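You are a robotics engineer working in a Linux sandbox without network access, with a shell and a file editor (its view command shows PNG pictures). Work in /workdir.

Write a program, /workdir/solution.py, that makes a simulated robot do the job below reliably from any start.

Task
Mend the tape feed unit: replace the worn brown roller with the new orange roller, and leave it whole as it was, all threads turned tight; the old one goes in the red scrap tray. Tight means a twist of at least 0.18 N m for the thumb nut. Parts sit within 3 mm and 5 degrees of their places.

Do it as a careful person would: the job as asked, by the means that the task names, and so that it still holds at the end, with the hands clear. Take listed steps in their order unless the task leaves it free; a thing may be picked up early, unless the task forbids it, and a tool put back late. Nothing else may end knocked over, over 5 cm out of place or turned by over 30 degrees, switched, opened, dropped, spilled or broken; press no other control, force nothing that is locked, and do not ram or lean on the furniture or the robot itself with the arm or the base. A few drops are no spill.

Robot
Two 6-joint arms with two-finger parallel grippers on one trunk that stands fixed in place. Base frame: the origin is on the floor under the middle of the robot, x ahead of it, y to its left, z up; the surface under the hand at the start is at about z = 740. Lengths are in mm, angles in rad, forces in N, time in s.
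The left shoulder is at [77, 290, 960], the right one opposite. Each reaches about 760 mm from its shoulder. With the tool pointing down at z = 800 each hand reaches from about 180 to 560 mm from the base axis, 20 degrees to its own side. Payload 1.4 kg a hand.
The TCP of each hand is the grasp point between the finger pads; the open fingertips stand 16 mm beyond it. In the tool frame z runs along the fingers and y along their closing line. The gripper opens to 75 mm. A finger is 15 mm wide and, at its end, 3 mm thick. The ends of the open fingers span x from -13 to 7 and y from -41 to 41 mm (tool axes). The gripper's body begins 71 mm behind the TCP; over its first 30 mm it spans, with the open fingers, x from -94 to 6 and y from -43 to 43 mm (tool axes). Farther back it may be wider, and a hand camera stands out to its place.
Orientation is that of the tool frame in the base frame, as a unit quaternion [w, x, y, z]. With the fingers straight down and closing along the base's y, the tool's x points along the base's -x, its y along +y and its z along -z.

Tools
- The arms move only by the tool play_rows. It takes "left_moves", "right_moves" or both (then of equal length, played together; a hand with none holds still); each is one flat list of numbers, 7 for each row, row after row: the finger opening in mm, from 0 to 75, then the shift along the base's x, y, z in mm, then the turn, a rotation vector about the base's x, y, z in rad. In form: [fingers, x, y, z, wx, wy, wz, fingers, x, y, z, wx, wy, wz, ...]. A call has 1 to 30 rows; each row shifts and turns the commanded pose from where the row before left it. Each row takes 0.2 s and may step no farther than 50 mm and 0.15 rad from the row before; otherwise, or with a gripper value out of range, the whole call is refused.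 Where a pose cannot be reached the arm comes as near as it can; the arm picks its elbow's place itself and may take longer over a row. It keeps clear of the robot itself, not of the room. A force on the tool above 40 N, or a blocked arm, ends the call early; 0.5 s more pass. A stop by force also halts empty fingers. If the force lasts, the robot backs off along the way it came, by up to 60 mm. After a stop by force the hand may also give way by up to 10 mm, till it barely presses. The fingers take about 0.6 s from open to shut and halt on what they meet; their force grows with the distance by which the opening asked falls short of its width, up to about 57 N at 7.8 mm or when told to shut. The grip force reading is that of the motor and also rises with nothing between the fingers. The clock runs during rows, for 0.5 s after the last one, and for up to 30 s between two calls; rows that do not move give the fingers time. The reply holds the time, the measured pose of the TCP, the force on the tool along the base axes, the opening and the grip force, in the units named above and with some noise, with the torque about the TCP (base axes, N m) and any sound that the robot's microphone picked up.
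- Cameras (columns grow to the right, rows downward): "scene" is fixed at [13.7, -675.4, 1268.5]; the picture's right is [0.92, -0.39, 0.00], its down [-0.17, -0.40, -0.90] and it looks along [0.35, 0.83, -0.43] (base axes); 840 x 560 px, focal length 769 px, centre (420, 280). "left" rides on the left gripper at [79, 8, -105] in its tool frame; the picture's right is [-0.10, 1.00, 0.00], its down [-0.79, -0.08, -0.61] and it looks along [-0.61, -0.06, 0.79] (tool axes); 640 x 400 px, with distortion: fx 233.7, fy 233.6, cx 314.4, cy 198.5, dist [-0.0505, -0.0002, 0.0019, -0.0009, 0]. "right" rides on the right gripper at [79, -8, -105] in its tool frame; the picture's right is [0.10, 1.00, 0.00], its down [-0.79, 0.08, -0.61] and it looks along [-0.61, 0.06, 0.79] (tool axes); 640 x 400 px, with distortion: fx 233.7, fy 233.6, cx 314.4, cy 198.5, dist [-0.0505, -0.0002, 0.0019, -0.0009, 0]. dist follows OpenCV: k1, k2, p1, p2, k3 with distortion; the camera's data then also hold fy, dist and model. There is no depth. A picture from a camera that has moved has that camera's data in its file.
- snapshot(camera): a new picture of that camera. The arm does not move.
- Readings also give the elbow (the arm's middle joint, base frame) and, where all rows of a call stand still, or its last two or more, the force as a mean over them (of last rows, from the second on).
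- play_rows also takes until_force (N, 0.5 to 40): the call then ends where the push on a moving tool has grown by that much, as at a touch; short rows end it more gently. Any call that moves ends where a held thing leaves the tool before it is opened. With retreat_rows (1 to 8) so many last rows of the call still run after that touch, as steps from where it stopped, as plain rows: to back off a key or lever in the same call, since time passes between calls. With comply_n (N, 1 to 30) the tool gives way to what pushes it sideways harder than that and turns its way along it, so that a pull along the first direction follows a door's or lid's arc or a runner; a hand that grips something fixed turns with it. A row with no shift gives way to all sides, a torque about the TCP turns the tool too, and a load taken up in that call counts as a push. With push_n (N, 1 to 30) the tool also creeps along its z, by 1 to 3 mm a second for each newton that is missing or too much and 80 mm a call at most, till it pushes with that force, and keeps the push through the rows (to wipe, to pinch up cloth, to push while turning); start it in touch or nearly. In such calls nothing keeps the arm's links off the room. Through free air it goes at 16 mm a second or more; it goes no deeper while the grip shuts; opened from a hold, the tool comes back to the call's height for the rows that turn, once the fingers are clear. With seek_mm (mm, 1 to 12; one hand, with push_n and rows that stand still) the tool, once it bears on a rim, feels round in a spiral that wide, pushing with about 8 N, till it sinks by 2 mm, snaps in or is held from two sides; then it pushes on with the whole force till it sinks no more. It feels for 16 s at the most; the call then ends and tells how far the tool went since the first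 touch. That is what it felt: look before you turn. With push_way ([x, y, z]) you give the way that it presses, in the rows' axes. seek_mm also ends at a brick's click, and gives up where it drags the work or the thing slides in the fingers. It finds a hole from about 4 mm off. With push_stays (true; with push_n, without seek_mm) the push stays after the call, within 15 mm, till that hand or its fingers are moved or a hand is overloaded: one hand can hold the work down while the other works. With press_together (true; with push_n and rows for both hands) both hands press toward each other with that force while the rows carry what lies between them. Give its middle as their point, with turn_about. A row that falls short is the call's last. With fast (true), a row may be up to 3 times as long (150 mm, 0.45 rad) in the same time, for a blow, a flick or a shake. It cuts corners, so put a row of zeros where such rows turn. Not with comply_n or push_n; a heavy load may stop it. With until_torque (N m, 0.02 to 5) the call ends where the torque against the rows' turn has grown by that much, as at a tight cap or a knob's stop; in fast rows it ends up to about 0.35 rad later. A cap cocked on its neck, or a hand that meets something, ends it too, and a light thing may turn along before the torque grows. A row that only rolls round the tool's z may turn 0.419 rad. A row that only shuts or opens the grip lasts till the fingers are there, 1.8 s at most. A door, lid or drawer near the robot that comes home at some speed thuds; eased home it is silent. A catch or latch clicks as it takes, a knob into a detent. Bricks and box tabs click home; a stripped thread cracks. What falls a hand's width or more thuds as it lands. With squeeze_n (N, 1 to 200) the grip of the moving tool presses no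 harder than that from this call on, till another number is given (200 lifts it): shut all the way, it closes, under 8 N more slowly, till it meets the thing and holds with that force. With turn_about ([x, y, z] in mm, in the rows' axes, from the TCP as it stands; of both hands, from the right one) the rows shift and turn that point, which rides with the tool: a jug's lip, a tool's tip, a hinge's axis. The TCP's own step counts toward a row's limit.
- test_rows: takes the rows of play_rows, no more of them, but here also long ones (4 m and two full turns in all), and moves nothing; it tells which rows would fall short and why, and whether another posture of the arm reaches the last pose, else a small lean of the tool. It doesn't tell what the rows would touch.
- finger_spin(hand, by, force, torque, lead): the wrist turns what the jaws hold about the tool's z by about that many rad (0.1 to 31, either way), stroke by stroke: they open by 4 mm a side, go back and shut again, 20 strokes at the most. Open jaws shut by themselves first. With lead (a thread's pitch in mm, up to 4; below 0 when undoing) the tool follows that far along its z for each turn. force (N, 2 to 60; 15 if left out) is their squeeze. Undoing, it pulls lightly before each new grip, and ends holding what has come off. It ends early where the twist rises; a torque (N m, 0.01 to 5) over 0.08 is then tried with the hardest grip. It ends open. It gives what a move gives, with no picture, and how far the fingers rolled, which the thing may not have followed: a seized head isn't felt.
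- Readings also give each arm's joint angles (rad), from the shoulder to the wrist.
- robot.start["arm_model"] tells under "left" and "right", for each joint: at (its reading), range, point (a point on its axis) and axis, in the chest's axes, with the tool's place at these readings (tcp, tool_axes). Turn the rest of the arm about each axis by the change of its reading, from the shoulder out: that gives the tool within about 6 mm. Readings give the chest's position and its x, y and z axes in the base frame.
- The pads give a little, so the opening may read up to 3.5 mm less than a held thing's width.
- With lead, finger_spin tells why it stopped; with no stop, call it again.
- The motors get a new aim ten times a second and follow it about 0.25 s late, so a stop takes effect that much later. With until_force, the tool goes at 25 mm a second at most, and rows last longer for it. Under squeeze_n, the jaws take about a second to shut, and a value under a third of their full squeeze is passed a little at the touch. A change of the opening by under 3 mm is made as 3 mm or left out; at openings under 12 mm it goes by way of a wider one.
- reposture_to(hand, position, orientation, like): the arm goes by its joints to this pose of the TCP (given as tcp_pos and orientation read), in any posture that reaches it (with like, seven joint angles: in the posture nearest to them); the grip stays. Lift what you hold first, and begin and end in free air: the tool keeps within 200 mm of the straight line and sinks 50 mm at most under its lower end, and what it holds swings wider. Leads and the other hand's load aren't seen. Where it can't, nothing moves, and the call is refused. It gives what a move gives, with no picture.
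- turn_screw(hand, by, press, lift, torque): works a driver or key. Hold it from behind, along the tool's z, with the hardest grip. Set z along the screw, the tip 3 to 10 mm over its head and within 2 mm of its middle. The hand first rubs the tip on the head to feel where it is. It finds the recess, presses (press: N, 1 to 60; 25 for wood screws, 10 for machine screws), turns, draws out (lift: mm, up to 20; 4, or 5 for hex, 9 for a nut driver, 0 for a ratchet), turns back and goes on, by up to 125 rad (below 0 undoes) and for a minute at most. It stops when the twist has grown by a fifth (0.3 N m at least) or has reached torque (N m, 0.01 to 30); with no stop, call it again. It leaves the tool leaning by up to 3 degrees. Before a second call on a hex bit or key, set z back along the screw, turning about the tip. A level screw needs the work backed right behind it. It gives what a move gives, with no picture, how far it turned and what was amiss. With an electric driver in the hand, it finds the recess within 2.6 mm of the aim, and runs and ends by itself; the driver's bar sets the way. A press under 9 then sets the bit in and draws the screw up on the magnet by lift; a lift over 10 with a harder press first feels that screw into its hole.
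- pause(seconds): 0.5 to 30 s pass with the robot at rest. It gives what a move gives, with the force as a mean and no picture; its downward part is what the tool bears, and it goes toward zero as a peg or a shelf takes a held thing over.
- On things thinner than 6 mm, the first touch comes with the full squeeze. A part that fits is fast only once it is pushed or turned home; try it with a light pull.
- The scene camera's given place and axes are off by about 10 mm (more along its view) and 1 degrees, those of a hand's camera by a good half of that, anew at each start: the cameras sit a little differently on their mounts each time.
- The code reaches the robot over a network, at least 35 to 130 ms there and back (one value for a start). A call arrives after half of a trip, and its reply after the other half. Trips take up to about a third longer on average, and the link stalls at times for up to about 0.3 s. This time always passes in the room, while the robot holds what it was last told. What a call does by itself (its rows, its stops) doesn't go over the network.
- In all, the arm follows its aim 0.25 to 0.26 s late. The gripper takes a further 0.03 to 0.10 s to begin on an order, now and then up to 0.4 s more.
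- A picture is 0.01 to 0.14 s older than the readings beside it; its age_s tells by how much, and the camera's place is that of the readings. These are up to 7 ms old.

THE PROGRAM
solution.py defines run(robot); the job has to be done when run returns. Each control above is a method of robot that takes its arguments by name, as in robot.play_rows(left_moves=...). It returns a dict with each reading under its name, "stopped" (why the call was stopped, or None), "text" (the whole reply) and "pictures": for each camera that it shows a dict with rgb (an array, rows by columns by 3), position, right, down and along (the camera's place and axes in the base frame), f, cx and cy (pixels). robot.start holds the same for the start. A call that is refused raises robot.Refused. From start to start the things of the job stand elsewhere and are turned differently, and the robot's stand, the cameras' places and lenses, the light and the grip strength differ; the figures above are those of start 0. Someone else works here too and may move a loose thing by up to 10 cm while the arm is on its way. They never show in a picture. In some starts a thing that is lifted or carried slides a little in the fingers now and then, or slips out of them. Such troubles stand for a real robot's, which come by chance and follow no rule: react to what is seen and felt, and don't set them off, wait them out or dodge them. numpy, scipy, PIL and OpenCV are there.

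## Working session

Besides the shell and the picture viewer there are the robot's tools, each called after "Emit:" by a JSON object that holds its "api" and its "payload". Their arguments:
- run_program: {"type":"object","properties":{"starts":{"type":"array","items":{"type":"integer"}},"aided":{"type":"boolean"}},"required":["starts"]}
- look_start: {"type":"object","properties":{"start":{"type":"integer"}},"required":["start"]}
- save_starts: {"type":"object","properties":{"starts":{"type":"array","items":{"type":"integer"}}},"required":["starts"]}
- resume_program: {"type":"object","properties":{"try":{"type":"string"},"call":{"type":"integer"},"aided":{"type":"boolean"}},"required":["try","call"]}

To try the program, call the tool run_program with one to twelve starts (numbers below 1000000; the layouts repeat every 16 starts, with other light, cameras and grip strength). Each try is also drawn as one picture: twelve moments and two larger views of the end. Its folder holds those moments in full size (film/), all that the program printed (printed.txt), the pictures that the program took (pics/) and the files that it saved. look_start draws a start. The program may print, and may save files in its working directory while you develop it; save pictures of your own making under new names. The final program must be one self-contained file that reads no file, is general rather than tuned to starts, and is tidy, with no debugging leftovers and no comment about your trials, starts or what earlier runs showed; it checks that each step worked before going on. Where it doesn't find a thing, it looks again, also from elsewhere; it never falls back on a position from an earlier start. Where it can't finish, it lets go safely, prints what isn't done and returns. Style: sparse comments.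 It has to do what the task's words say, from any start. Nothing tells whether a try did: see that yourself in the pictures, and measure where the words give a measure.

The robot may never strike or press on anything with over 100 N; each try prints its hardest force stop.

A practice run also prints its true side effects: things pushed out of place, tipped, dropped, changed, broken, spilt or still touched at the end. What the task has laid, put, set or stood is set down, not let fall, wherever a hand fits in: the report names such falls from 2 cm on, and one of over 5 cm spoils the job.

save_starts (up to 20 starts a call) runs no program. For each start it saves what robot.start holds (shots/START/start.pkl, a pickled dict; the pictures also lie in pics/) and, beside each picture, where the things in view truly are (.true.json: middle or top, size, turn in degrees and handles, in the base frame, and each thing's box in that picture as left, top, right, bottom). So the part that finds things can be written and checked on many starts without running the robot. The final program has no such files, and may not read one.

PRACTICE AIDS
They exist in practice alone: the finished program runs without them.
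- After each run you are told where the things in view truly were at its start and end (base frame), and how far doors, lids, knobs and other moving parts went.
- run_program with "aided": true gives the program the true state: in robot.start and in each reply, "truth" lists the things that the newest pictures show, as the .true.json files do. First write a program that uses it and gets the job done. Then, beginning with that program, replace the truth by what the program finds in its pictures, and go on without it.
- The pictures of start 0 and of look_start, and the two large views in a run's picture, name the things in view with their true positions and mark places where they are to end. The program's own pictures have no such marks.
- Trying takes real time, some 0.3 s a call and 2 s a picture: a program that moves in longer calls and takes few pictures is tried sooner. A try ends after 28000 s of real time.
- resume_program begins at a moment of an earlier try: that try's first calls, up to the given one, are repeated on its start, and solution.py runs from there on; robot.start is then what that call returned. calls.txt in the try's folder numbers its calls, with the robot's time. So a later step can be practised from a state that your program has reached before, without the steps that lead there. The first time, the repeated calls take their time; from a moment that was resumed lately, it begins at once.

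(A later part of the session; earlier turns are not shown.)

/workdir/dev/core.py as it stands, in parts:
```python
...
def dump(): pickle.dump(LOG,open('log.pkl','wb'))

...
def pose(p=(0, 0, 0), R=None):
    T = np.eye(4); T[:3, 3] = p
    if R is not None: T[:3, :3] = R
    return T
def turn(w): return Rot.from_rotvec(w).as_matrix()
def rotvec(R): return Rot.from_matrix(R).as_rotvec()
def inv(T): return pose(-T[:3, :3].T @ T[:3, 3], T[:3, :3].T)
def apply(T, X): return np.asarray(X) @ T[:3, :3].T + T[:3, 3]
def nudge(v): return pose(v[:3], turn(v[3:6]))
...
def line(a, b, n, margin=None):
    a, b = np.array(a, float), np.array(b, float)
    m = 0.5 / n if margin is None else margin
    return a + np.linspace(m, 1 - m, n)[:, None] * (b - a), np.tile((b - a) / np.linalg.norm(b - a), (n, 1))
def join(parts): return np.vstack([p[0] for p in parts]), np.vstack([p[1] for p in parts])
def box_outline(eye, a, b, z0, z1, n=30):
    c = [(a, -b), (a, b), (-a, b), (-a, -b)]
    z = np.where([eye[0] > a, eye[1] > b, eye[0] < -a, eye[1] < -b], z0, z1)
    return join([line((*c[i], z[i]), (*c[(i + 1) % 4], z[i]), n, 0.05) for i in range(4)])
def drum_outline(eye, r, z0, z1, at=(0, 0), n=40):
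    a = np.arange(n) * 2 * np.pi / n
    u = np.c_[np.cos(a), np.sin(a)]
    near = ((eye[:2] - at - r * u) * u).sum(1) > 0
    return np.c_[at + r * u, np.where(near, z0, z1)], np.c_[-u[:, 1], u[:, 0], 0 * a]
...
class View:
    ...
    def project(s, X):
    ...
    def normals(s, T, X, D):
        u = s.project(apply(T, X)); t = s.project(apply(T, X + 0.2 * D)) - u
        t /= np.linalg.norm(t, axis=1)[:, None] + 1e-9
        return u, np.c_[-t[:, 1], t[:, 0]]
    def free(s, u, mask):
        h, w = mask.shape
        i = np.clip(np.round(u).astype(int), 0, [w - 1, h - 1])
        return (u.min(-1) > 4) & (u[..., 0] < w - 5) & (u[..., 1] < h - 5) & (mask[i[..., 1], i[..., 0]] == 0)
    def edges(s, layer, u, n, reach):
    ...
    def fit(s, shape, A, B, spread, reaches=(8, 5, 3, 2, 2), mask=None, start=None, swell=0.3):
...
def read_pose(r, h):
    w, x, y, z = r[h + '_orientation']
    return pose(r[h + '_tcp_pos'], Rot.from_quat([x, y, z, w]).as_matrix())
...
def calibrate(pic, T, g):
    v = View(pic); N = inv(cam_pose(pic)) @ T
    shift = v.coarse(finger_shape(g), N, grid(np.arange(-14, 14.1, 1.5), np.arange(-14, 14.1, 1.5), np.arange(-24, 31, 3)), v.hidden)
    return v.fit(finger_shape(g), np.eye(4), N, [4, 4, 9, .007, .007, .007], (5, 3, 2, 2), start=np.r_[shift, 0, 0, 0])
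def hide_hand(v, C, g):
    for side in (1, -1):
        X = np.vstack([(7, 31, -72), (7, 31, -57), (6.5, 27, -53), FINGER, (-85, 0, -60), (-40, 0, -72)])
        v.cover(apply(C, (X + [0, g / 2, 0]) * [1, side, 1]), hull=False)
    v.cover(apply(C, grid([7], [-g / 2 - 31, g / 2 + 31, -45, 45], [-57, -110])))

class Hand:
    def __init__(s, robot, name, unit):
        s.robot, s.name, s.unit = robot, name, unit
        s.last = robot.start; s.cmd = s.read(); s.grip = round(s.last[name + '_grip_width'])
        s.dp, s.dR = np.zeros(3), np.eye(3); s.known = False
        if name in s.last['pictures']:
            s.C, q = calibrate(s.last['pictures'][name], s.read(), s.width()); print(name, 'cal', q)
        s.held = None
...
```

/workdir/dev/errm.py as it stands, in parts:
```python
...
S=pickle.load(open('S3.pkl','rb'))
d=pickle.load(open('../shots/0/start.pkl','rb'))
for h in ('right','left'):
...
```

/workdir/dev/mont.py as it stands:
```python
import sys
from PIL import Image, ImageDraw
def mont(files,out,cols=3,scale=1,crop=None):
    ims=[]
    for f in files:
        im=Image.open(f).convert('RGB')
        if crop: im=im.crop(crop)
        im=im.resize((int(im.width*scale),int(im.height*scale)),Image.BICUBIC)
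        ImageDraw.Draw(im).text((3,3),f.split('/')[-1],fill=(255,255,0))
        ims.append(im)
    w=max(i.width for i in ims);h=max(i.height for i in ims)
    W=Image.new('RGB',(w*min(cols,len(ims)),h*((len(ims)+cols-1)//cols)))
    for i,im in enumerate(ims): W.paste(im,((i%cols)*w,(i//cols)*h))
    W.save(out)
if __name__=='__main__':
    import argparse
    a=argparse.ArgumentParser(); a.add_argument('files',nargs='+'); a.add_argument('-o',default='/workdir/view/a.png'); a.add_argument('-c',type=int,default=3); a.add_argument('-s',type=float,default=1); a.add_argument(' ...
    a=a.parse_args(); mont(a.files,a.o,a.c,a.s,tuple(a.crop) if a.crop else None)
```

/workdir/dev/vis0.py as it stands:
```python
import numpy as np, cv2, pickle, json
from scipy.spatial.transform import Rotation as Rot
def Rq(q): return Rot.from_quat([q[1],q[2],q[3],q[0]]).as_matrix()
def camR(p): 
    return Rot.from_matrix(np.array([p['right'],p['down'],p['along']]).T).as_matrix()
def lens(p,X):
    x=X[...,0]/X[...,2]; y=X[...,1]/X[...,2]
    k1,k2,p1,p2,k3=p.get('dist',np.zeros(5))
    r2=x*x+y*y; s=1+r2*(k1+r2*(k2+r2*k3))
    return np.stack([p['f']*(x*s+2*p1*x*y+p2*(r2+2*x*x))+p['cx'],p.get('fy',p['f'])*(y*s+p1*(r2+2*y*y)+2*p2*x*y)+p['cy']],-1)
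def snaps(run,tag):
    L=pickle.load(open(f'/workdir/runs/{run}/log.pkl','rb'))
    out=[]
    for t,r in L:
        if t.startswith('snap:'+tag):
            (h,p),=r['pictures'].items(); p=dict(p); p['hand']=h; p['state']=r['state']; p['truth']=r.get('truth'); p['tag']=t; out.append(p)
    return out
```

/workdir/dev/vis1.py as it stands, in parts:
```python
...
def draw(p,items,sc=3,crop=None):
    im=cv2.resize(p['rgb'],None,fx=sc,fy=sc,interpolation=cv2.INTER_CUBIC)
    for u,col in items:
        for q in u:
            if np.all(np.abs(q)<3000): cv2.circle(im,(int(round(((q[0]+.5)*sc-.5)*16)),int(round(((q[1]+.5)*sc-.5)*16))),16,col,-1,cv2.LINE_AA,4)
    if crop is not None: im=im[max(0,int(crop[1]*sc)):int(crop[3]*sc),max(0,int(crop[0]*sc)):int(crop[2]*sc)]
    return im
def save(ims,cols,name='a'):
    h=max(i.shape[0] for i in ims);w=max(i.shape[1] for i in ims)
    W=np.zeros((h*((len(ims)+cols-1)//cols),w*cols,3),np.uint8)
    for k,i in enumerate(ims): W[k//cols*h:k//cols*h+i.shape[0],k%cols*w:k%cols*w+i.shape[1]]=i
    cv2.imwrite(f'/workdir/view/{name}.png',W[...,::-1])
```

Emit:
{"api": "run_program", "payload": {"starts": [0], "aided": true}}

```text
start 0: the program ran to its end; ended at 96 s after 27 calls; force stops 0; side effects: none; picture: runs/006_start0/film.png
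truly, at the start (base frame, mm): blue pinch roller middle [367.0, -53.0, 794.0], turned -90.0 degrees; orange roller middle [273.0, 4.0, 751.0], turned 21.0 degrees; bearing bridge middle [367.0, -37.0, 814.0], turned -90.0 degrees; thumb nut middle [367.0, 25.0, 826.0], turned -90.0 degrees; thumb nut middle [367.0, -99.0, 826.0], turned -90.0 degrees; worn brown roller middle [367.0, -20.0, 791.0], turned -90.0 degrees; red scrap tray inside top [417.0, 263.0, 744.0], turned -87.0 degrees; red scrap tray middle [417.0, 263.0, 757.0], turned -87.0 degrees; leaflet middle [566.0, -110.0, 873.0], turned -94.0 degrees
truly, at the end (base frame, mm): blue pinch roller middle [367.0, -53.0, 794.0], turned -90.0 degrees; orange roller middle [273.0, 4.0, 751.0], turned 21.0 degrees; bearing bridge middle [367.0, -37.0, 814.0], turned -90.0 degrees; thumb nut middle [367.0, 25.0, 826.0], turned -90.0 degrees; thumb nut middle [367.0, -99.0, 826.0], turned -35.0 degrees; worn brown roller middle [367.0, -20.0, 791.0], turned -90.0 degrees; red scrap tray inside top [417.0, 263.0, 744.0], turned -87.0 degrees; leaflet middle [566.0, -110.0, 873.0], turned -94.0 degrees; red scrap tray middle [417.0, 263.0, 757.0], turned -87.0 degrees
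 26.0, 16.0], 'yaw': -35.0, 'tilt': 0, 'foot_top_z': [818.0, 834.0]}, {'name': 'thumb nut', 'centre': [367.0, 25.0, 826.0], 'size': [26.0, 26.0, 16.0], 'yaw': -90.0, 'tilt': 0, 'foot_top_z': [818.0, 834.0]}]
spin t 91.3 p [368.94 -96.51 867.3 ] err [0. 0. 0.] [0. 0. 0.] F [0.1, -0.19, -0.08] [0.02, 0.01, 0.02] g 0.0 2.3 the jaws are shut, and hold nothing ['fingers rolled: 0.0', 'strokes: 0', 'stopped: the jaws are shut, and hold nothing']
  look spin {'match': 0.83, 'seen': 0.55, 'rms': 0.14, 'x': array([ 0.13,  0.03, -0.03,  0.03, -0.1 ,  0.01, -0.04]), 'sd': array([1.04, 0.69, 1.38, 0.43, 0.65, 0.13, 0.29])} dp [  2.53 -12.84   7.17] [-1.1   2.56 -1.6 ] tcp [368.83 -96.44 867.27]
[{'name': 'thumb nut', 'centre': [367.0, -99.0, 826.0], 'size': [26.0, 26.0, 16.0], 'yaw': -35.0, 'tilt': 0, 'foot_top_z': [818.0, 834.0]}, {'name': 'thumb nut', 'centre': [367.0, 25.0, 826.0], 'size': [26.0, 26.0, 16.0], 'yaw': -90.0, 'tilt': 0, 'foot_top_z': [818.0, 834.0]}]
spin t 93.5 p [368.83 -96.44 867.27] err [0. 0. 0.] [0. 0. 0.] F [-0.15, -0.3, -0.09] [0.01, -0.05, -0.04] g 0.0 3.0 the jaws are shut, and hold nothing ['fingers rolled: 0.0', 'strokes: 0', 'stopped: the jaws are shut, and hold nothing']
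  look spin {'match': 0.83, 'seen': 0.55, 'rms': 0.14, 'x': array([ 0.09,  0.13,  0.28,  0.08, -0.08,  0.01, -0.05]), 'sd': array([1.04, 0.68, 1.36, 0.43, 0.65, 0.13, 0.29])} dp [  2.49 -12.68   7.45] [-1.2   2.52 -1.6 ] tcp [368.79 -96.28 867.55]
[{'name': 'thumb nut', 'centre': [367.0, -99.0, 826.0], 'size': [26.0, 26.0, 16.0], 'yaw': -35.0, 'tilt': 0, 'foot_top_z': [818.0, 834.0]}, {'name': 'thumb nut', 'centre': [367.0, 25.0, 826.0], 'size': [26.0, 26.0, 16.0], 'yaw': -90.0, 'tilt': 0, 'foot_top_z': [818.0, 834.0]}]
spin t 95.8 p [368.79 -96.28 867.55] err [0. 0. 0.] [0. 0. 0.] F [-0.22, -0.29, -0.15] [0.01, -0.01, 0.01] g 0.0 2.5 the jaws are shut, and hold nothing ['fingers rolled: 0.0', 'strokes: 0', 'stopped: the jaws are shut, and hold nothing']
  look spin {'match': 0.83, 'seen': 0.55, 'rms': 0.12, 'x': array([ 0.11,  0.03,  0.07,  0.02, -0.08,  0.  , -0.04]), 'sd': array([1.04, 0.69, 1.38, 0.43, 0.65, 0.13, 0.29])} dp [  2.4  -12.61   7.52] [-1.24  2.44 -1.59] tcp [368.7  -96.21 867.62]
[{'name': 'thumb nut', 'centre': [367.0, -99.0, 826.0], 'size': [26.0, 26.0, 16.0], 'yaw': -35.0, 'tilt': 0, 'foot_top_z': [818.0, 834.0]}, {'name': 'thumb nut', 'centre': [367.0, 25.0, 826.0], 'size': [26.0, 26.0, 16.0], 'yaw': -90.0, 'tilt': 0, 'foot_top_z': [818.0, 834.0]}]
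```

```bash
cd /workdir/runs/006_start0; sed "s/array//g; s/'size.*'yaw'/yaw/; s/'sd': ([^)]*)//" printed.txt | grep -v '^left_\|^chest' | cut -c1-300 | head -48; cd pics; python3 /workdir/dev/mont.py $(ls *_right.png | sed -n 5,10p) -c 3
```

```text
left cal {'match': 0.96, 'seen': 1.0, 'rms': 0.06, 'x': ([-1.17, -2.39,  0.29,  0.22, -0.02,  0.18, -0.08]), }
right cal {'match': 0.98, 'seen': 1.0, 'rms': 0.14, 'x': ([-5.39,  1.48, -4.02,  0.63, -0.35,  0.32,  0.06]), }
 t 2.8 p [ 299.8  400.7 1001.5] err [-0.2  0.7  1.5] [ 0.46 -0.    0.34] F [-3.3, -0.6, -2.4] [0.07, -0.01, 0.05] g 74.9 0.0  
 t 4.6 p [ 367.  -100.3  911.6] err [ 0.  -1.3  1.6] [-0.17 -0.19 -0.44] F [-5.4, -4.0, -1.7] [-0.01, 0.03, -0.09] g 74.9 0.1  
  look  {'match': 1.0, 'seen': 0.88, 'rms': 0.06, 'x': ([-6.1 ,  8.29,  1.31,  1.95, -2.24, -1.72,  0.05]), } dp [  1.23 -10.22   1.31] [-0.18  2.96 -1.73] tcp [ 368.23 -110.52  912.91]
 t 5.7 p [368.13 -98.22 868.41] err [1.13 0.78 3.41] [ 0.28  0.05 -0.16] F [-1.0, -1.1, 1.8] [0.04, 0.04, 0.04] g 44.9 0.1  
  look  {'match': 1.0, 'seen': 0.81, 'rms': 0.07, 'x': ([-0.82,  0.6 , -0.73, -0.11, -0.05,  0.11,  0.02]), } dp [  1.08 -11.22   0.58] [-0.3   2.92 -1.62] tcp [367.98 -99.22 867.68]
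 t 6.8 p [367.48 -98.82 867.08] err [0.48 0.18 2.08] [-0.04  0.17  0.04] F [-0.4, -1.8, 0.7] [0.0, 0.04, 0.0] g 44.9 0.1  
  look  {'match': 1.0, 'seen': 0.81, 'rms': 0.07, 'x': ([-0.04,  0.16, -0.17,  0.05,  0.12, -0.04,  0.03]), } dp [  1.16 -11.36   0.41] [-0.17  2.87 -1.67] tcp [367.56 -98.96 866.91]
 t 8.1 p [366.56 -98.56 840.71] err [-0.44  0.44  1.71] [0.13 0.03 0.11] F [0.6, 0.0, 2.1] [-0.01, 0.06, 0.04] g 44.9 0.0  
  look  {'match': 1.0, 'seen': 0.68, 'rms': 0.08, 'x': ([-0.22, -0.01,  0.15, -0.12, -0.02,  0.01,  0.02]), } dp [  1.   -11.51   0.56] [-0.27  2.79 -1.65] tcp [366.4  -98.71 840.86]
 t 9.0 p [366.1  -99.01 839.86] err [-0.9  -0.01  0.86] [-0.15  0.11  0.01] F [-3.5, -3.4, 0.4] [0.04, 0.07, 0.01] g 44.9 0.0  
  look  {'match': 0.99, 'seen': 0.68, 'rms': 0.07, 'x': ([ 0.05, -0.08, -0.16,  0.06,  0.04,  0.12,  0.03]), } dp [  0.98 -11.42   0.4 ] [-0.2   2.81 -1.54] tcp [366.08 -98.92 839.7 ]
spin t 80.3 p [367.28 -95.02 860.5 ] err [ 0.3   3.89 21.66] [ -6.38   0.18 113.14] F [-0.18, -0.05, 0.2] [-0.02, -0.02, -0.01] g 0.0 2.4 the grip shut on nothing ['fingers rolled: -0.925', 'strokes: 2', 'stopped: the grip shut on nothing']
time: 80.3
right_tcp_pos: [366.3, -83.6, 860.1]
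right_orientation: [0.001, 0.984, -0.174, 0.027]
right_wrist_force: [0.4, 0.2, -0.9]
right_mean force: [-0.18, -0.05, 0.2]
right_wrist_torque: [-0.02, -0.02, -0.01]
right_grip_width: 0.0
right_gripper_force: 2.4
right_joint angles: [0.738, 0.374, 0.0, 1.88, 0.855, 1.616, -2.053]
right_elbow: [146.0, -222.0, 1205.8]
fingers rolled: -0.925
strokes: 2
stopped: the grip shut on nothing
  look spin {'match': 0.83, 'seen': 0.54, 'rms': 0.13, 'x': ([-2.25, -2.01,  4.37,  0.01, -0.16, -0.15, -0.14]), } dp [  2.3  -14.04   4.82] [-0.26  2.66 -1.68] tcp [368.6  -97.64 864.92]
[{'name': 'thumb nut', 'centre': [367.0, -99.0, 826.0], yaw: -90.0, 'tilt': 0, 'foot_top_z': [818.0, 834.0]}]
spin t 82.5 p [368.6  -97.64 864.92] err [0. 0. 0.] [0. 0. 0.] F [-0.06, -0.16, 0.16] [-0.02, -0.01, -0.02] g 0.0 2.6 the jaws are shut, and hold nothing ['fingers rolled: 0.0', 'strokes: 0', 'stopped: the jaws are shut, and hold nothing']
  look spin {'match': 0.83, 'seen': 0.55, 'rms': 0.14, 'x': ([-0.09,  0.4 ,  1.12,  0.26, -0.06,  0.02, -0.09]), } dp [  2.53 -13.68   5.94] [-0.52  2.69 -1.67] tcp [368.83 -97.28 866.04]
[{'name': 'thumb nut', 'centre': [367.0, -99.0, 826.0], yaw: -90.0, 'tilt': 0, 'foot_top_z': [818.0, 834.0]}]
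spin t 84.7 p [368.83 -97.28 866.04] err [0. 0. 0.] [0. 0. 0.] F [-0.11, -0.22, -0.03] [-0.02, 0.01, -0.02] g 0.0 2.2 the jaws are shut, and hold nothing ['fingers rolled: 0.0', 'strokes: 0', 'stopped: the jaws are shut, and hold nothing']
  look spin {'match': 0.83, 'seen': 0.55, 'rms': 0.14, 'x': ([ 0.07,  0.2 ,  0.34,  0.13, -0.09,  0.03, -0.06]), } dp [  2.54 -13.46   6.27] [-0.68  2.65 -1.64] tcp [368.84 -97.06 866.37]
[{'name': 'thumb nut', 'centre': [367.0, -99.0, 826.0], yaw: -90.0, 'tilt': 0, 'foot_top_z': [818.0, 834.0]}]
spin t 86.9 p [368.84 -97.06 866.37] err [0. 0. 0.] [0. 0. 0.] F [-0.14, -0.11, 0.17] [-0.01, -0.03, -0.04] g 0.0 3.0 the jaws are shut, and hold nothing ['fingers rolled: 0.0', 'strokes: 0', 'stopped: the jaws are shut, and hold nothing']
  look spin {'match': 0.83, 'seen': 0.55, 'rms': 0.13, 'x': ([ 0.09,  0.15,  0.29,  0.1 , -0.09,  0.02, -0.06]), } dp [  2.51 -13.28   6.56] [-0.8   2.6  -1.63] tcp [368.81 -96.88 866.66]
[{'name': 'thumb nut', 'centre': [367.0, -99.0, 826.0], yaw: -90.0, 'tilt': 0, 'foot_top_z': [818.0, 834.0]}]
spin t 89.1 p [368.81 -96.88 866.66] err [0. 0. 0.] [0. 0. 0.] F [-0.08, 0.09, -0.02] [0.0, 0.0, 0.01] g 0.0 2.7 the jaws are shut, and hold nothing ['fingers rolled: 0.0', 'strokes: 0', 'stopped: the jaws are shut, and hold nothing']
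  look spin {'match': 0.83, 'seen': 0.55, 'rms': 0.12, 'x': ([ 0.  ,  0.37,  0.65,  0.23, -0.04,  0.03, -0.07]), } dp [  2.64 -12.91   7.2 ] [-1.04  2.64 -1.61] tcp [368.94 -96.51 867.3 ]
[{'name': 'thumb nut', 'centre': [367.0, -99.0, 826.0], yaw: -90.0, 'tilt': 0, 'foot_top_z': [818.0, 834.0]}]
spin t 91.3 p [368.94 -96.51 867.3 ] err [0. 0. 0.] [0. 0. 0.] F [0.1, -0.19, -0.08] [0.02, 0.01, 0.02] g 0.0 2.3 the jaws are shut, and hold nothing ['fingers rolled: 0.0', 'strokes: 0', 'stopped: the jaws are shut, and hold nothing']
  look spin {'match': 0.83, 'seen': 0.55, 'rms': 0.14, 'x': ([ 0.13,  0.03, -0.03,  0.03, -0.1 ,  0.01, -0.04]), } dp [  2.53 -12.84   7.17] [-1.1   2.56 -1.6 ] tcp [368.83 -96.44 867.27]
[{'name': 'thumb nut', 'centre': [367.0, -99.0, 826.0], yaw: -90.0, 'tilt': 0, 'foot_top_z': [818.0, 834.0]}]
spin t 93.5 p [368.83 -96.44 867.27] err [0. 0. 0.] [0. 0. 0.] F [-0.15, -0.3, -0.09] [0.01, -0.05, -0.04] g 0.0 3.0 the jaws are shut, and hold nothing ['fingers rolled: 0.0', 'strokes: 0', 'stopped: the jaws are shut, and hold nothing']
  look spin {'match': 0.83, 'seen': 0.55, 'rms': 0.14, 'x': ([ 0.09,  0.13,  0.28,  0.08, -0.08,  0.01, -0.05]), } dp [  2.49 -12.68   7.45] [-1.2   2.52 -1.6 ] tcp [368.79 -96.28 867.55]
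[{'name': 'thumb nut', 'centre': [367.0, -99.0, 826.0], yaw: -90.0, 'tilt': 0, 'foot_top_z': [818.0, 834.0]}]
spin t 95.8 p [368.79 -96.28 867.55] err [0. 0. 0.] [0. 0. 0.] F [-0.22, -0.29, -0.15] [0.01, -0.01, 0.01] g 0.0 2.5 the jaws are shut, and hold nothing ['fingers rolled: 0.0', 'strokes: 0', 'stopped: the jaws are shut, and hold nothing']
```

View /workdir/view/a.png

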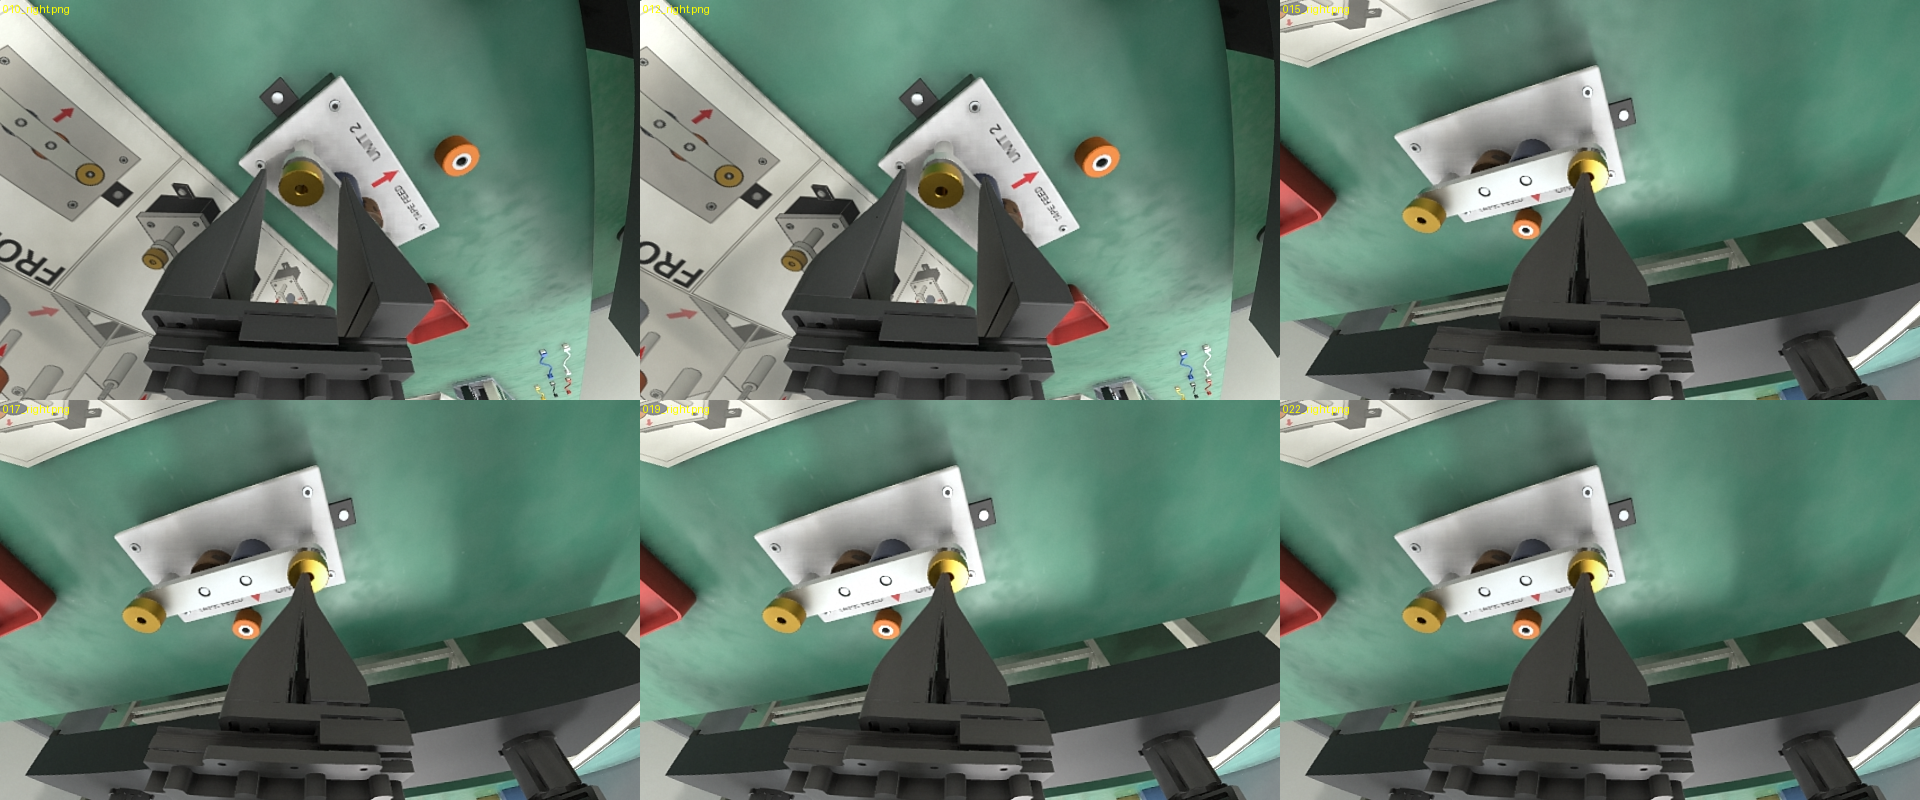

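```bash
cd /workdir/dev; cat > ba_unit2.py <<'EOF'
from core import *
from scipy.optimize import least_squares
from vis0 import snaps
from vis1 import draw, save
S=pickle.load(open('S3.pkl','rb'))
d=pickle.load(open('../shots/0/start.pkl','rb'))
C={h:calibrate(d['pictures'][h],read_pose(d,h),75)[0] for h in('left','right')}
for p in snaps('006_start0','')[:7]+snaps('005_start0','')[:3]:
    p['T']=C['right']@inv(pose(read_pose(p['state'],'right')[:3,3]+[1,-11,.5],turn(np.radians([-.2,2.8,-1.6]))@read_pose(p['state'],'right')[:3,:3]))@pose([367,-37,780]); S.append(p)
par=dict(a=50,b=85,t=6,bev=0.3,ax0=-22.05,ax1=-34.9,ax2=-46.1,aw1=2.35,aw2=5.9,nr=12.45,nz0=43.5,fa=45,fb=82,fi=60,ta=11,tb=106,tz=-37,sx=38,sy=74,sz=2,sr=1.6,br=15.5,by=-16.5,bias=0,bd=0,bn=0,bx=0,boy=95,boz=-35,bor=4.5)
fixed=['bx','bev']
def blocked(eye,X,lo,hi):
    d=X-eye; d[abs(d)<1e-9]=1e-9
    a,b=(np.array(lo)-eye)/d,(np.array(hi)-eye)/d
    return np.minimum(a,b).max(1)<np.minimum(np.maximum(a,b).min(1),0.999)
def model(eye,q,keep=None):
    P=[(q['ax0'],-q['aw1'],0),(q['ax0'],q['aw1'],0),(q['ax1'],q['aw1'],0),(q['ax1'],q['aw2'],0),(q['ax2'],0,0),(q['ax1'],-q['aw2'],0),(q['ax1'],-q['aw1'],0)]
    out=[('white',*box_outline(eye,q['a'],q['b'],-q['t'],0)),('red',*join([line(P[i],P[(i+1)%7],n,.25 if n>1 else .5) for i,n in enumerate([1,4,1,4,4,1,4])]))]
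    out.append(('brass',*join([drum_outline(eye,q['nr'],q['nz0'],54,(0,y)) for y in(-62,62)])))
    out.append(('dark',*box_outline(eye,q['ta'],q['tb'],-40,q['tz'],n=60)))
    out.append(('dark',*box_outline(eye,q['fa'],q['fb'],-40,-40,n=30)))
    out.append(('dark',*join([drum_outline(eye,q['sr'],q['sz'],q['sz'],(x*q['sx'],y*q['sy']),6) for x in(-1,1) for y in(-1,1)])))
    out.append(('dark',*drum_outline(eye,q['br'],0.5,29,(q['bx'],q['by']),24)))
    if keep is None:
        keep=[]
        for k,(l,X,D) in enumerate(out):
            b=np.zeros(len(X),bool)
            if k!=2:
                b|=blocked(eye,X,(-15,-77,29.5),(15,77,40))
                for y in(-62,62): b|=blocked(eye,X,(-14,y-14,38),(14,y+14,56))|blocked(eye,X,(-8,y-8,0),(8,y+8,30))
                b|=blocked(eye,X,(-17,0,0),(17,34,23))
            if k in(3,4): b|=blocked(eye,X,(-52,-87,-7),(52,87,1))
            if k==3: b|=(abs(X[:,1])<87)|blocked(eye,X,(-47,-84,-40),(47,84,0))|((abs(X[:,1])>100)&(abs(D[:,0])>.5)&(np.arange(len(X))%8>0))
            if k==4: b|=((abs(X[:,1])<62))|(abs(X[:,0])<14)
            keep.append(~b)
    return [(l,X[k],D[k]) for (l,X,D),k in zip(out,keep)],keep
def meas(p,T,reach):
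    eye=inv(T)[:3,3]; M=[]; v=p['v']; m,keep=model(eye,par)
    for l,X,D in m:
        if len(X)==0: M.append((X[:,:2],X[:,:2],np.zeros(0,bool))); continue
        u,n=v.normals(T,X,D); e,ok=v.edges(l,u,n,reach); M.append((e,n,ok&v.free(u,v.hidden)))
    return eye,keep,M
def res(p,T,q,eye,keep,M,split=False):
    r=[(((p['v'].project(apply(T,X))-e)*n).sum(1)+dict(white=q['bias'],brass=q['bn'],dark=q['bd'],red=0)[l])[ok] for (l,X,D),(e,n,ok) in zip(model(eye,q,keep)[0],M)]
    return r if split else np.concatenate(r)
for p in S:
    p['v']=View(p); hide_hand(p['v'],C[p['hand']],p['state'][p['hand']+'_grip_width'])
    for reach in (12,8,5,3):
        p['T'],_=p['v'].fit(lambda e:[('white',*box_outline(e,49.8,84.7,-6,0)),('brass',*join([drum_outline(e,12.45,43.5,54,(0,y)) for y in(-62,62)]))],p['T'],np.eye(4),[20,20,20,.1,.1,.1],(reach,))
names=[k for k in par if k not in fixed]
for reach in (6,4,2.5,2,2):
    MM=[meas(p,p['T'],reach) for p in S]
    for it in range(3):
        H=np.eye(len(names))*.05; g=np.zeros(len(names)); back=[]; allr=[]
        for p,m in zip(S,MM):
            r=res(p,p['T'],par,*m); w=1/(1+(r/(reach/6))**2); allr.append(r)
            A=np.array([(res(p,p['T'],{**par,k:par[k]+1e-3},*m)-r)*1e3 for k in names]).T
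            B=np.array([(res(p,p['T']@nudge(1e-5*e),par,*m)-r)*1e5 for e in np.eye(6)]).T
            BB=np.linalg.inv(B.T@(w[:,None]*B)); AB=A.T@(w[:,None]*B)
            H+=A.T@(w[:,None]*A)-AB@BB@AB.T; g+=A.T@(w*r)-AB@BB@(B.T@(w*r)); back.append((BB,AB,B.T@(w*r)))
        dq=-np.linalg.solve(H,g)
        for k,x in zip(names,dq): par[k]+=x
        for p,(BB,AB,b) in zip(S,back): p['T']=p['T']@nudge(-BB@(b+AB.T@dq))
    print({k:round(float(v),2) for k,v in par.items()},np.median(abs(np.concatenate(allr))))
R=[res(p,p['T'],par,*m,split=True) for p,m in zip(S,MM)]
for k in range(7): r=np.concatenate([x[k] for x in R]); print(k,len(r),np.median(r),np.median(abs(r)),(abs(r)<.8).mean())
ims=[]
for p in S:
    U=np.vstack([p['v'].project(apply(p['T'],X)) for ch,X,D in model(inv(p['T'])[:3,3],par)[0]]); U=U[p['v'].free(U,p['v'].hidden)]
    c=U.mean(0); ims.append(draw(p,[(U,(255,0,255))],2.5,(c[0]-130,c[1]-110,c[0]+130,c[1]+110)))
save([ims[i] for i in (0,4,5,6,9,15,25,27,28)],3)
pickle.dump([{k:v for k,v in p.items() if k not in('v','ch')} for p in S],open('S3b.pkl','wb'))
for p in S[22:]:
    W=pose([367,-37,780])@inv(p['T'])@C['right']; Rd=read_pose(p['state'],'right'); print(W[:3,3],W[:3,3]-Rd[:3,3],np.degrees(rotvec(W[:3,:3]@Rd[:3,:3].T)))
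EOF
time python3 ba_unit2.py
```

```text
{'a': 50.21, 'b': 84.91, 't': 5.73, 'bev': 0.3, 'ax0': -21.99, 'ax1': -34.85, 'ax2': -46.16, 'aw1': 2.35, 'aw2': 5.86, 'nr': 12.56, 'nz0': 42.81, 'fa': 43.6, 'fb': 84.31, 'fi': 60.0, 'ta': 11.77, 'tb': 106.51, 'tz': -36.39, 'sx': 35.93, 'sy': 73.03, 'sz': 2.35, 'sr': 1.27, 'br': 14.6, 'by': -16.49, 'bias': -0.66, 'bd': 0.28, 'bn': -0.4, 'bx': 0.0, 'boy': 95.0, 'boz': -35.0, 'bor': 4.5} 0.1373679485891359
{'a': 50.34, 'b': 85.04, 't': 5.85, 'bev': 0.3, 'ax0': -22.01, 'ax1': -34.86, 'ax2': -46.23, 'aw1': 2.35, 'aw2': 5.84, 'nr': 12.66, 'nz0': 42.89, 'fa': 43.67, 'fb': 84.53, 'fi': 60.0, 'ta': 11.95, 'tb': 106.72, 'tz': -36.31, 'sx': 35.91, 'sy': 72.9, 'sz': 2.33, 'sr': 1.5, 'br': 14.78, 'by': -16.5, 'bias': -0.79, 'bd': 0.09, 'bn': -0.45, 'bx': 0.0, 'boy': 95.0, 'boz': -35.0, 'bor': 4.5} 0.12443241165135464
{'a': 50.39, 'b': 85.1, 't': 5.99, 'bev': 0.3, 'ax0': -22.01, 'ax1': -34.86, 'ax2': -46.27, 'aw1': 2.35, 'aw2': 5.84, 'nr': 12.72, 'nz0': 42.99, 'fa': 43.81, 'fb': 84.61, 'fi': 60.0, 'ta': 12.01, 'tb': 106.82, 'tz': -36.33, 'sx': 35.92, 'sy': 72.9, 'sz': 2.34, 'sr': 1.55, 'br': 14.83, 'by': -16.51, 'bias': -0.82, 'bd': 0.04, 'bn': -0.47, 'bx': 0.0, 'boy': 95.0, 'boz': -35.0, 'bor': 4.5} 0.11718908201655748
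{'a': 50.42, 'b': 85.14, 't': 6.06, 'bev': 0.3, 'ax0': -22.01, 'ax1': -34.87, 'ax2': -46.29, 'aw1': 2.36, 'aw2': 5.83, 'nr': 12.75, 'nz0': 43.03, 'fa': 44.0, 'fb': 84.65, 'fi': 60.0, 'ta': 12.06, 'tb': 106.87, 'tz': -36.42, 'sx': 35.94, 'sy': 72.91, 'sz': 2.33, 'sr': 1.56, 'br': 14.86, 'by': -16.51, 'bias': -0.85, 'bd': 0.02, 'bn': -0.48, 'bx': 0.0, 'boy': 95.0, 'boz': -35.0, 'bor': 4.5} 0.11483234402548145
{'a': 50.42, 'b': 85.14, 't': 6.07, 'bev': 0.3, 'ax0': -22.01, 'ax1': -34.87, 'ax2': -46.29, 'aw1': 2.36, 'aw2': 5.83, 'nr': 12.75, 'nz0': 43.03, 'fa': 44.0, 'fb': 84.64, 'fi': 60.0, 'ta': 12.06, 'tb': 106.87, 'tz': -36.42, 'sx': 35.94, 'sy': 72.91, 'sz': 2.33, 'sr': 1.56, 'br': 14.86, 'by': -16.51, 'bias': -0.85, 'bd': 0.02, 'bn': -0.48, 'bx': 0.0, 'boy': 95.0, 'boz': -35.0, 'bor': 4.5} 0.11438982834803535
0 2878 -0.003219274329327726 0.1101087860095552 0.9885337039610841
1 574 -0.011634261033240643 0.11072565072197742 0.9982578397212544
2 1726 0.0034836302019178034 0.1150324493594587 0.947856315179606
3 345 0.008796597183590642 0.1541151791091206 1.0
4 252 -0.007100988932101426 0.09763440029706008 0.996031746031746
5 522 -0.003886598433240041 0.14684932185751143 0.9712643678160919
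6 160 3.162402674030361e-05 0.07631238178107663 1.0
[ 368.38 -108.85  911.53] [ 1.38 -8.55 -0.07] [-0.55  2.98 -1.84]
[368.22 -97.93 867.15] [ 1.32 -9.93  0.05] [-0.76  3.03 -1.72]
[367.94 -97.75 866.32] [  1.54 -10.15  -0.18] [-0.6   3.06 -1.76]
[366.74 -97.61 840.33] [  1.34 -10.41   0.03] [-0.67  3.06 -1.75]
[366.43 -97.8  839.09] [  1.33 -10.3   -0.21] [-0.59  3.1  -1.66]
[368.44 -95.97 855.5 ] [  2.14 -12.37  -4.6 ] [-1.35  3.36 -1.58]
[368.46 -95.99 855.46] [  2.16 -12.39  -4.64] [-1.33  3.38 -1.58]
[ 368.38 -108.54  911.87] [ 1.38 -8.44 -0.03] [-0.53  2.99 -1.8 ]
[ 371.59 -114.49  866.05] [ 0.59 -8.39  0.15] [-0.76  2.87 -1.63]
[ 371.5  -114.66  865.64] [ 0.3  -8.06  0.14] [-0.65  2.94 -1.61]
real	0m16.169s
user	0m15.692s
sys	0m0.671s
```

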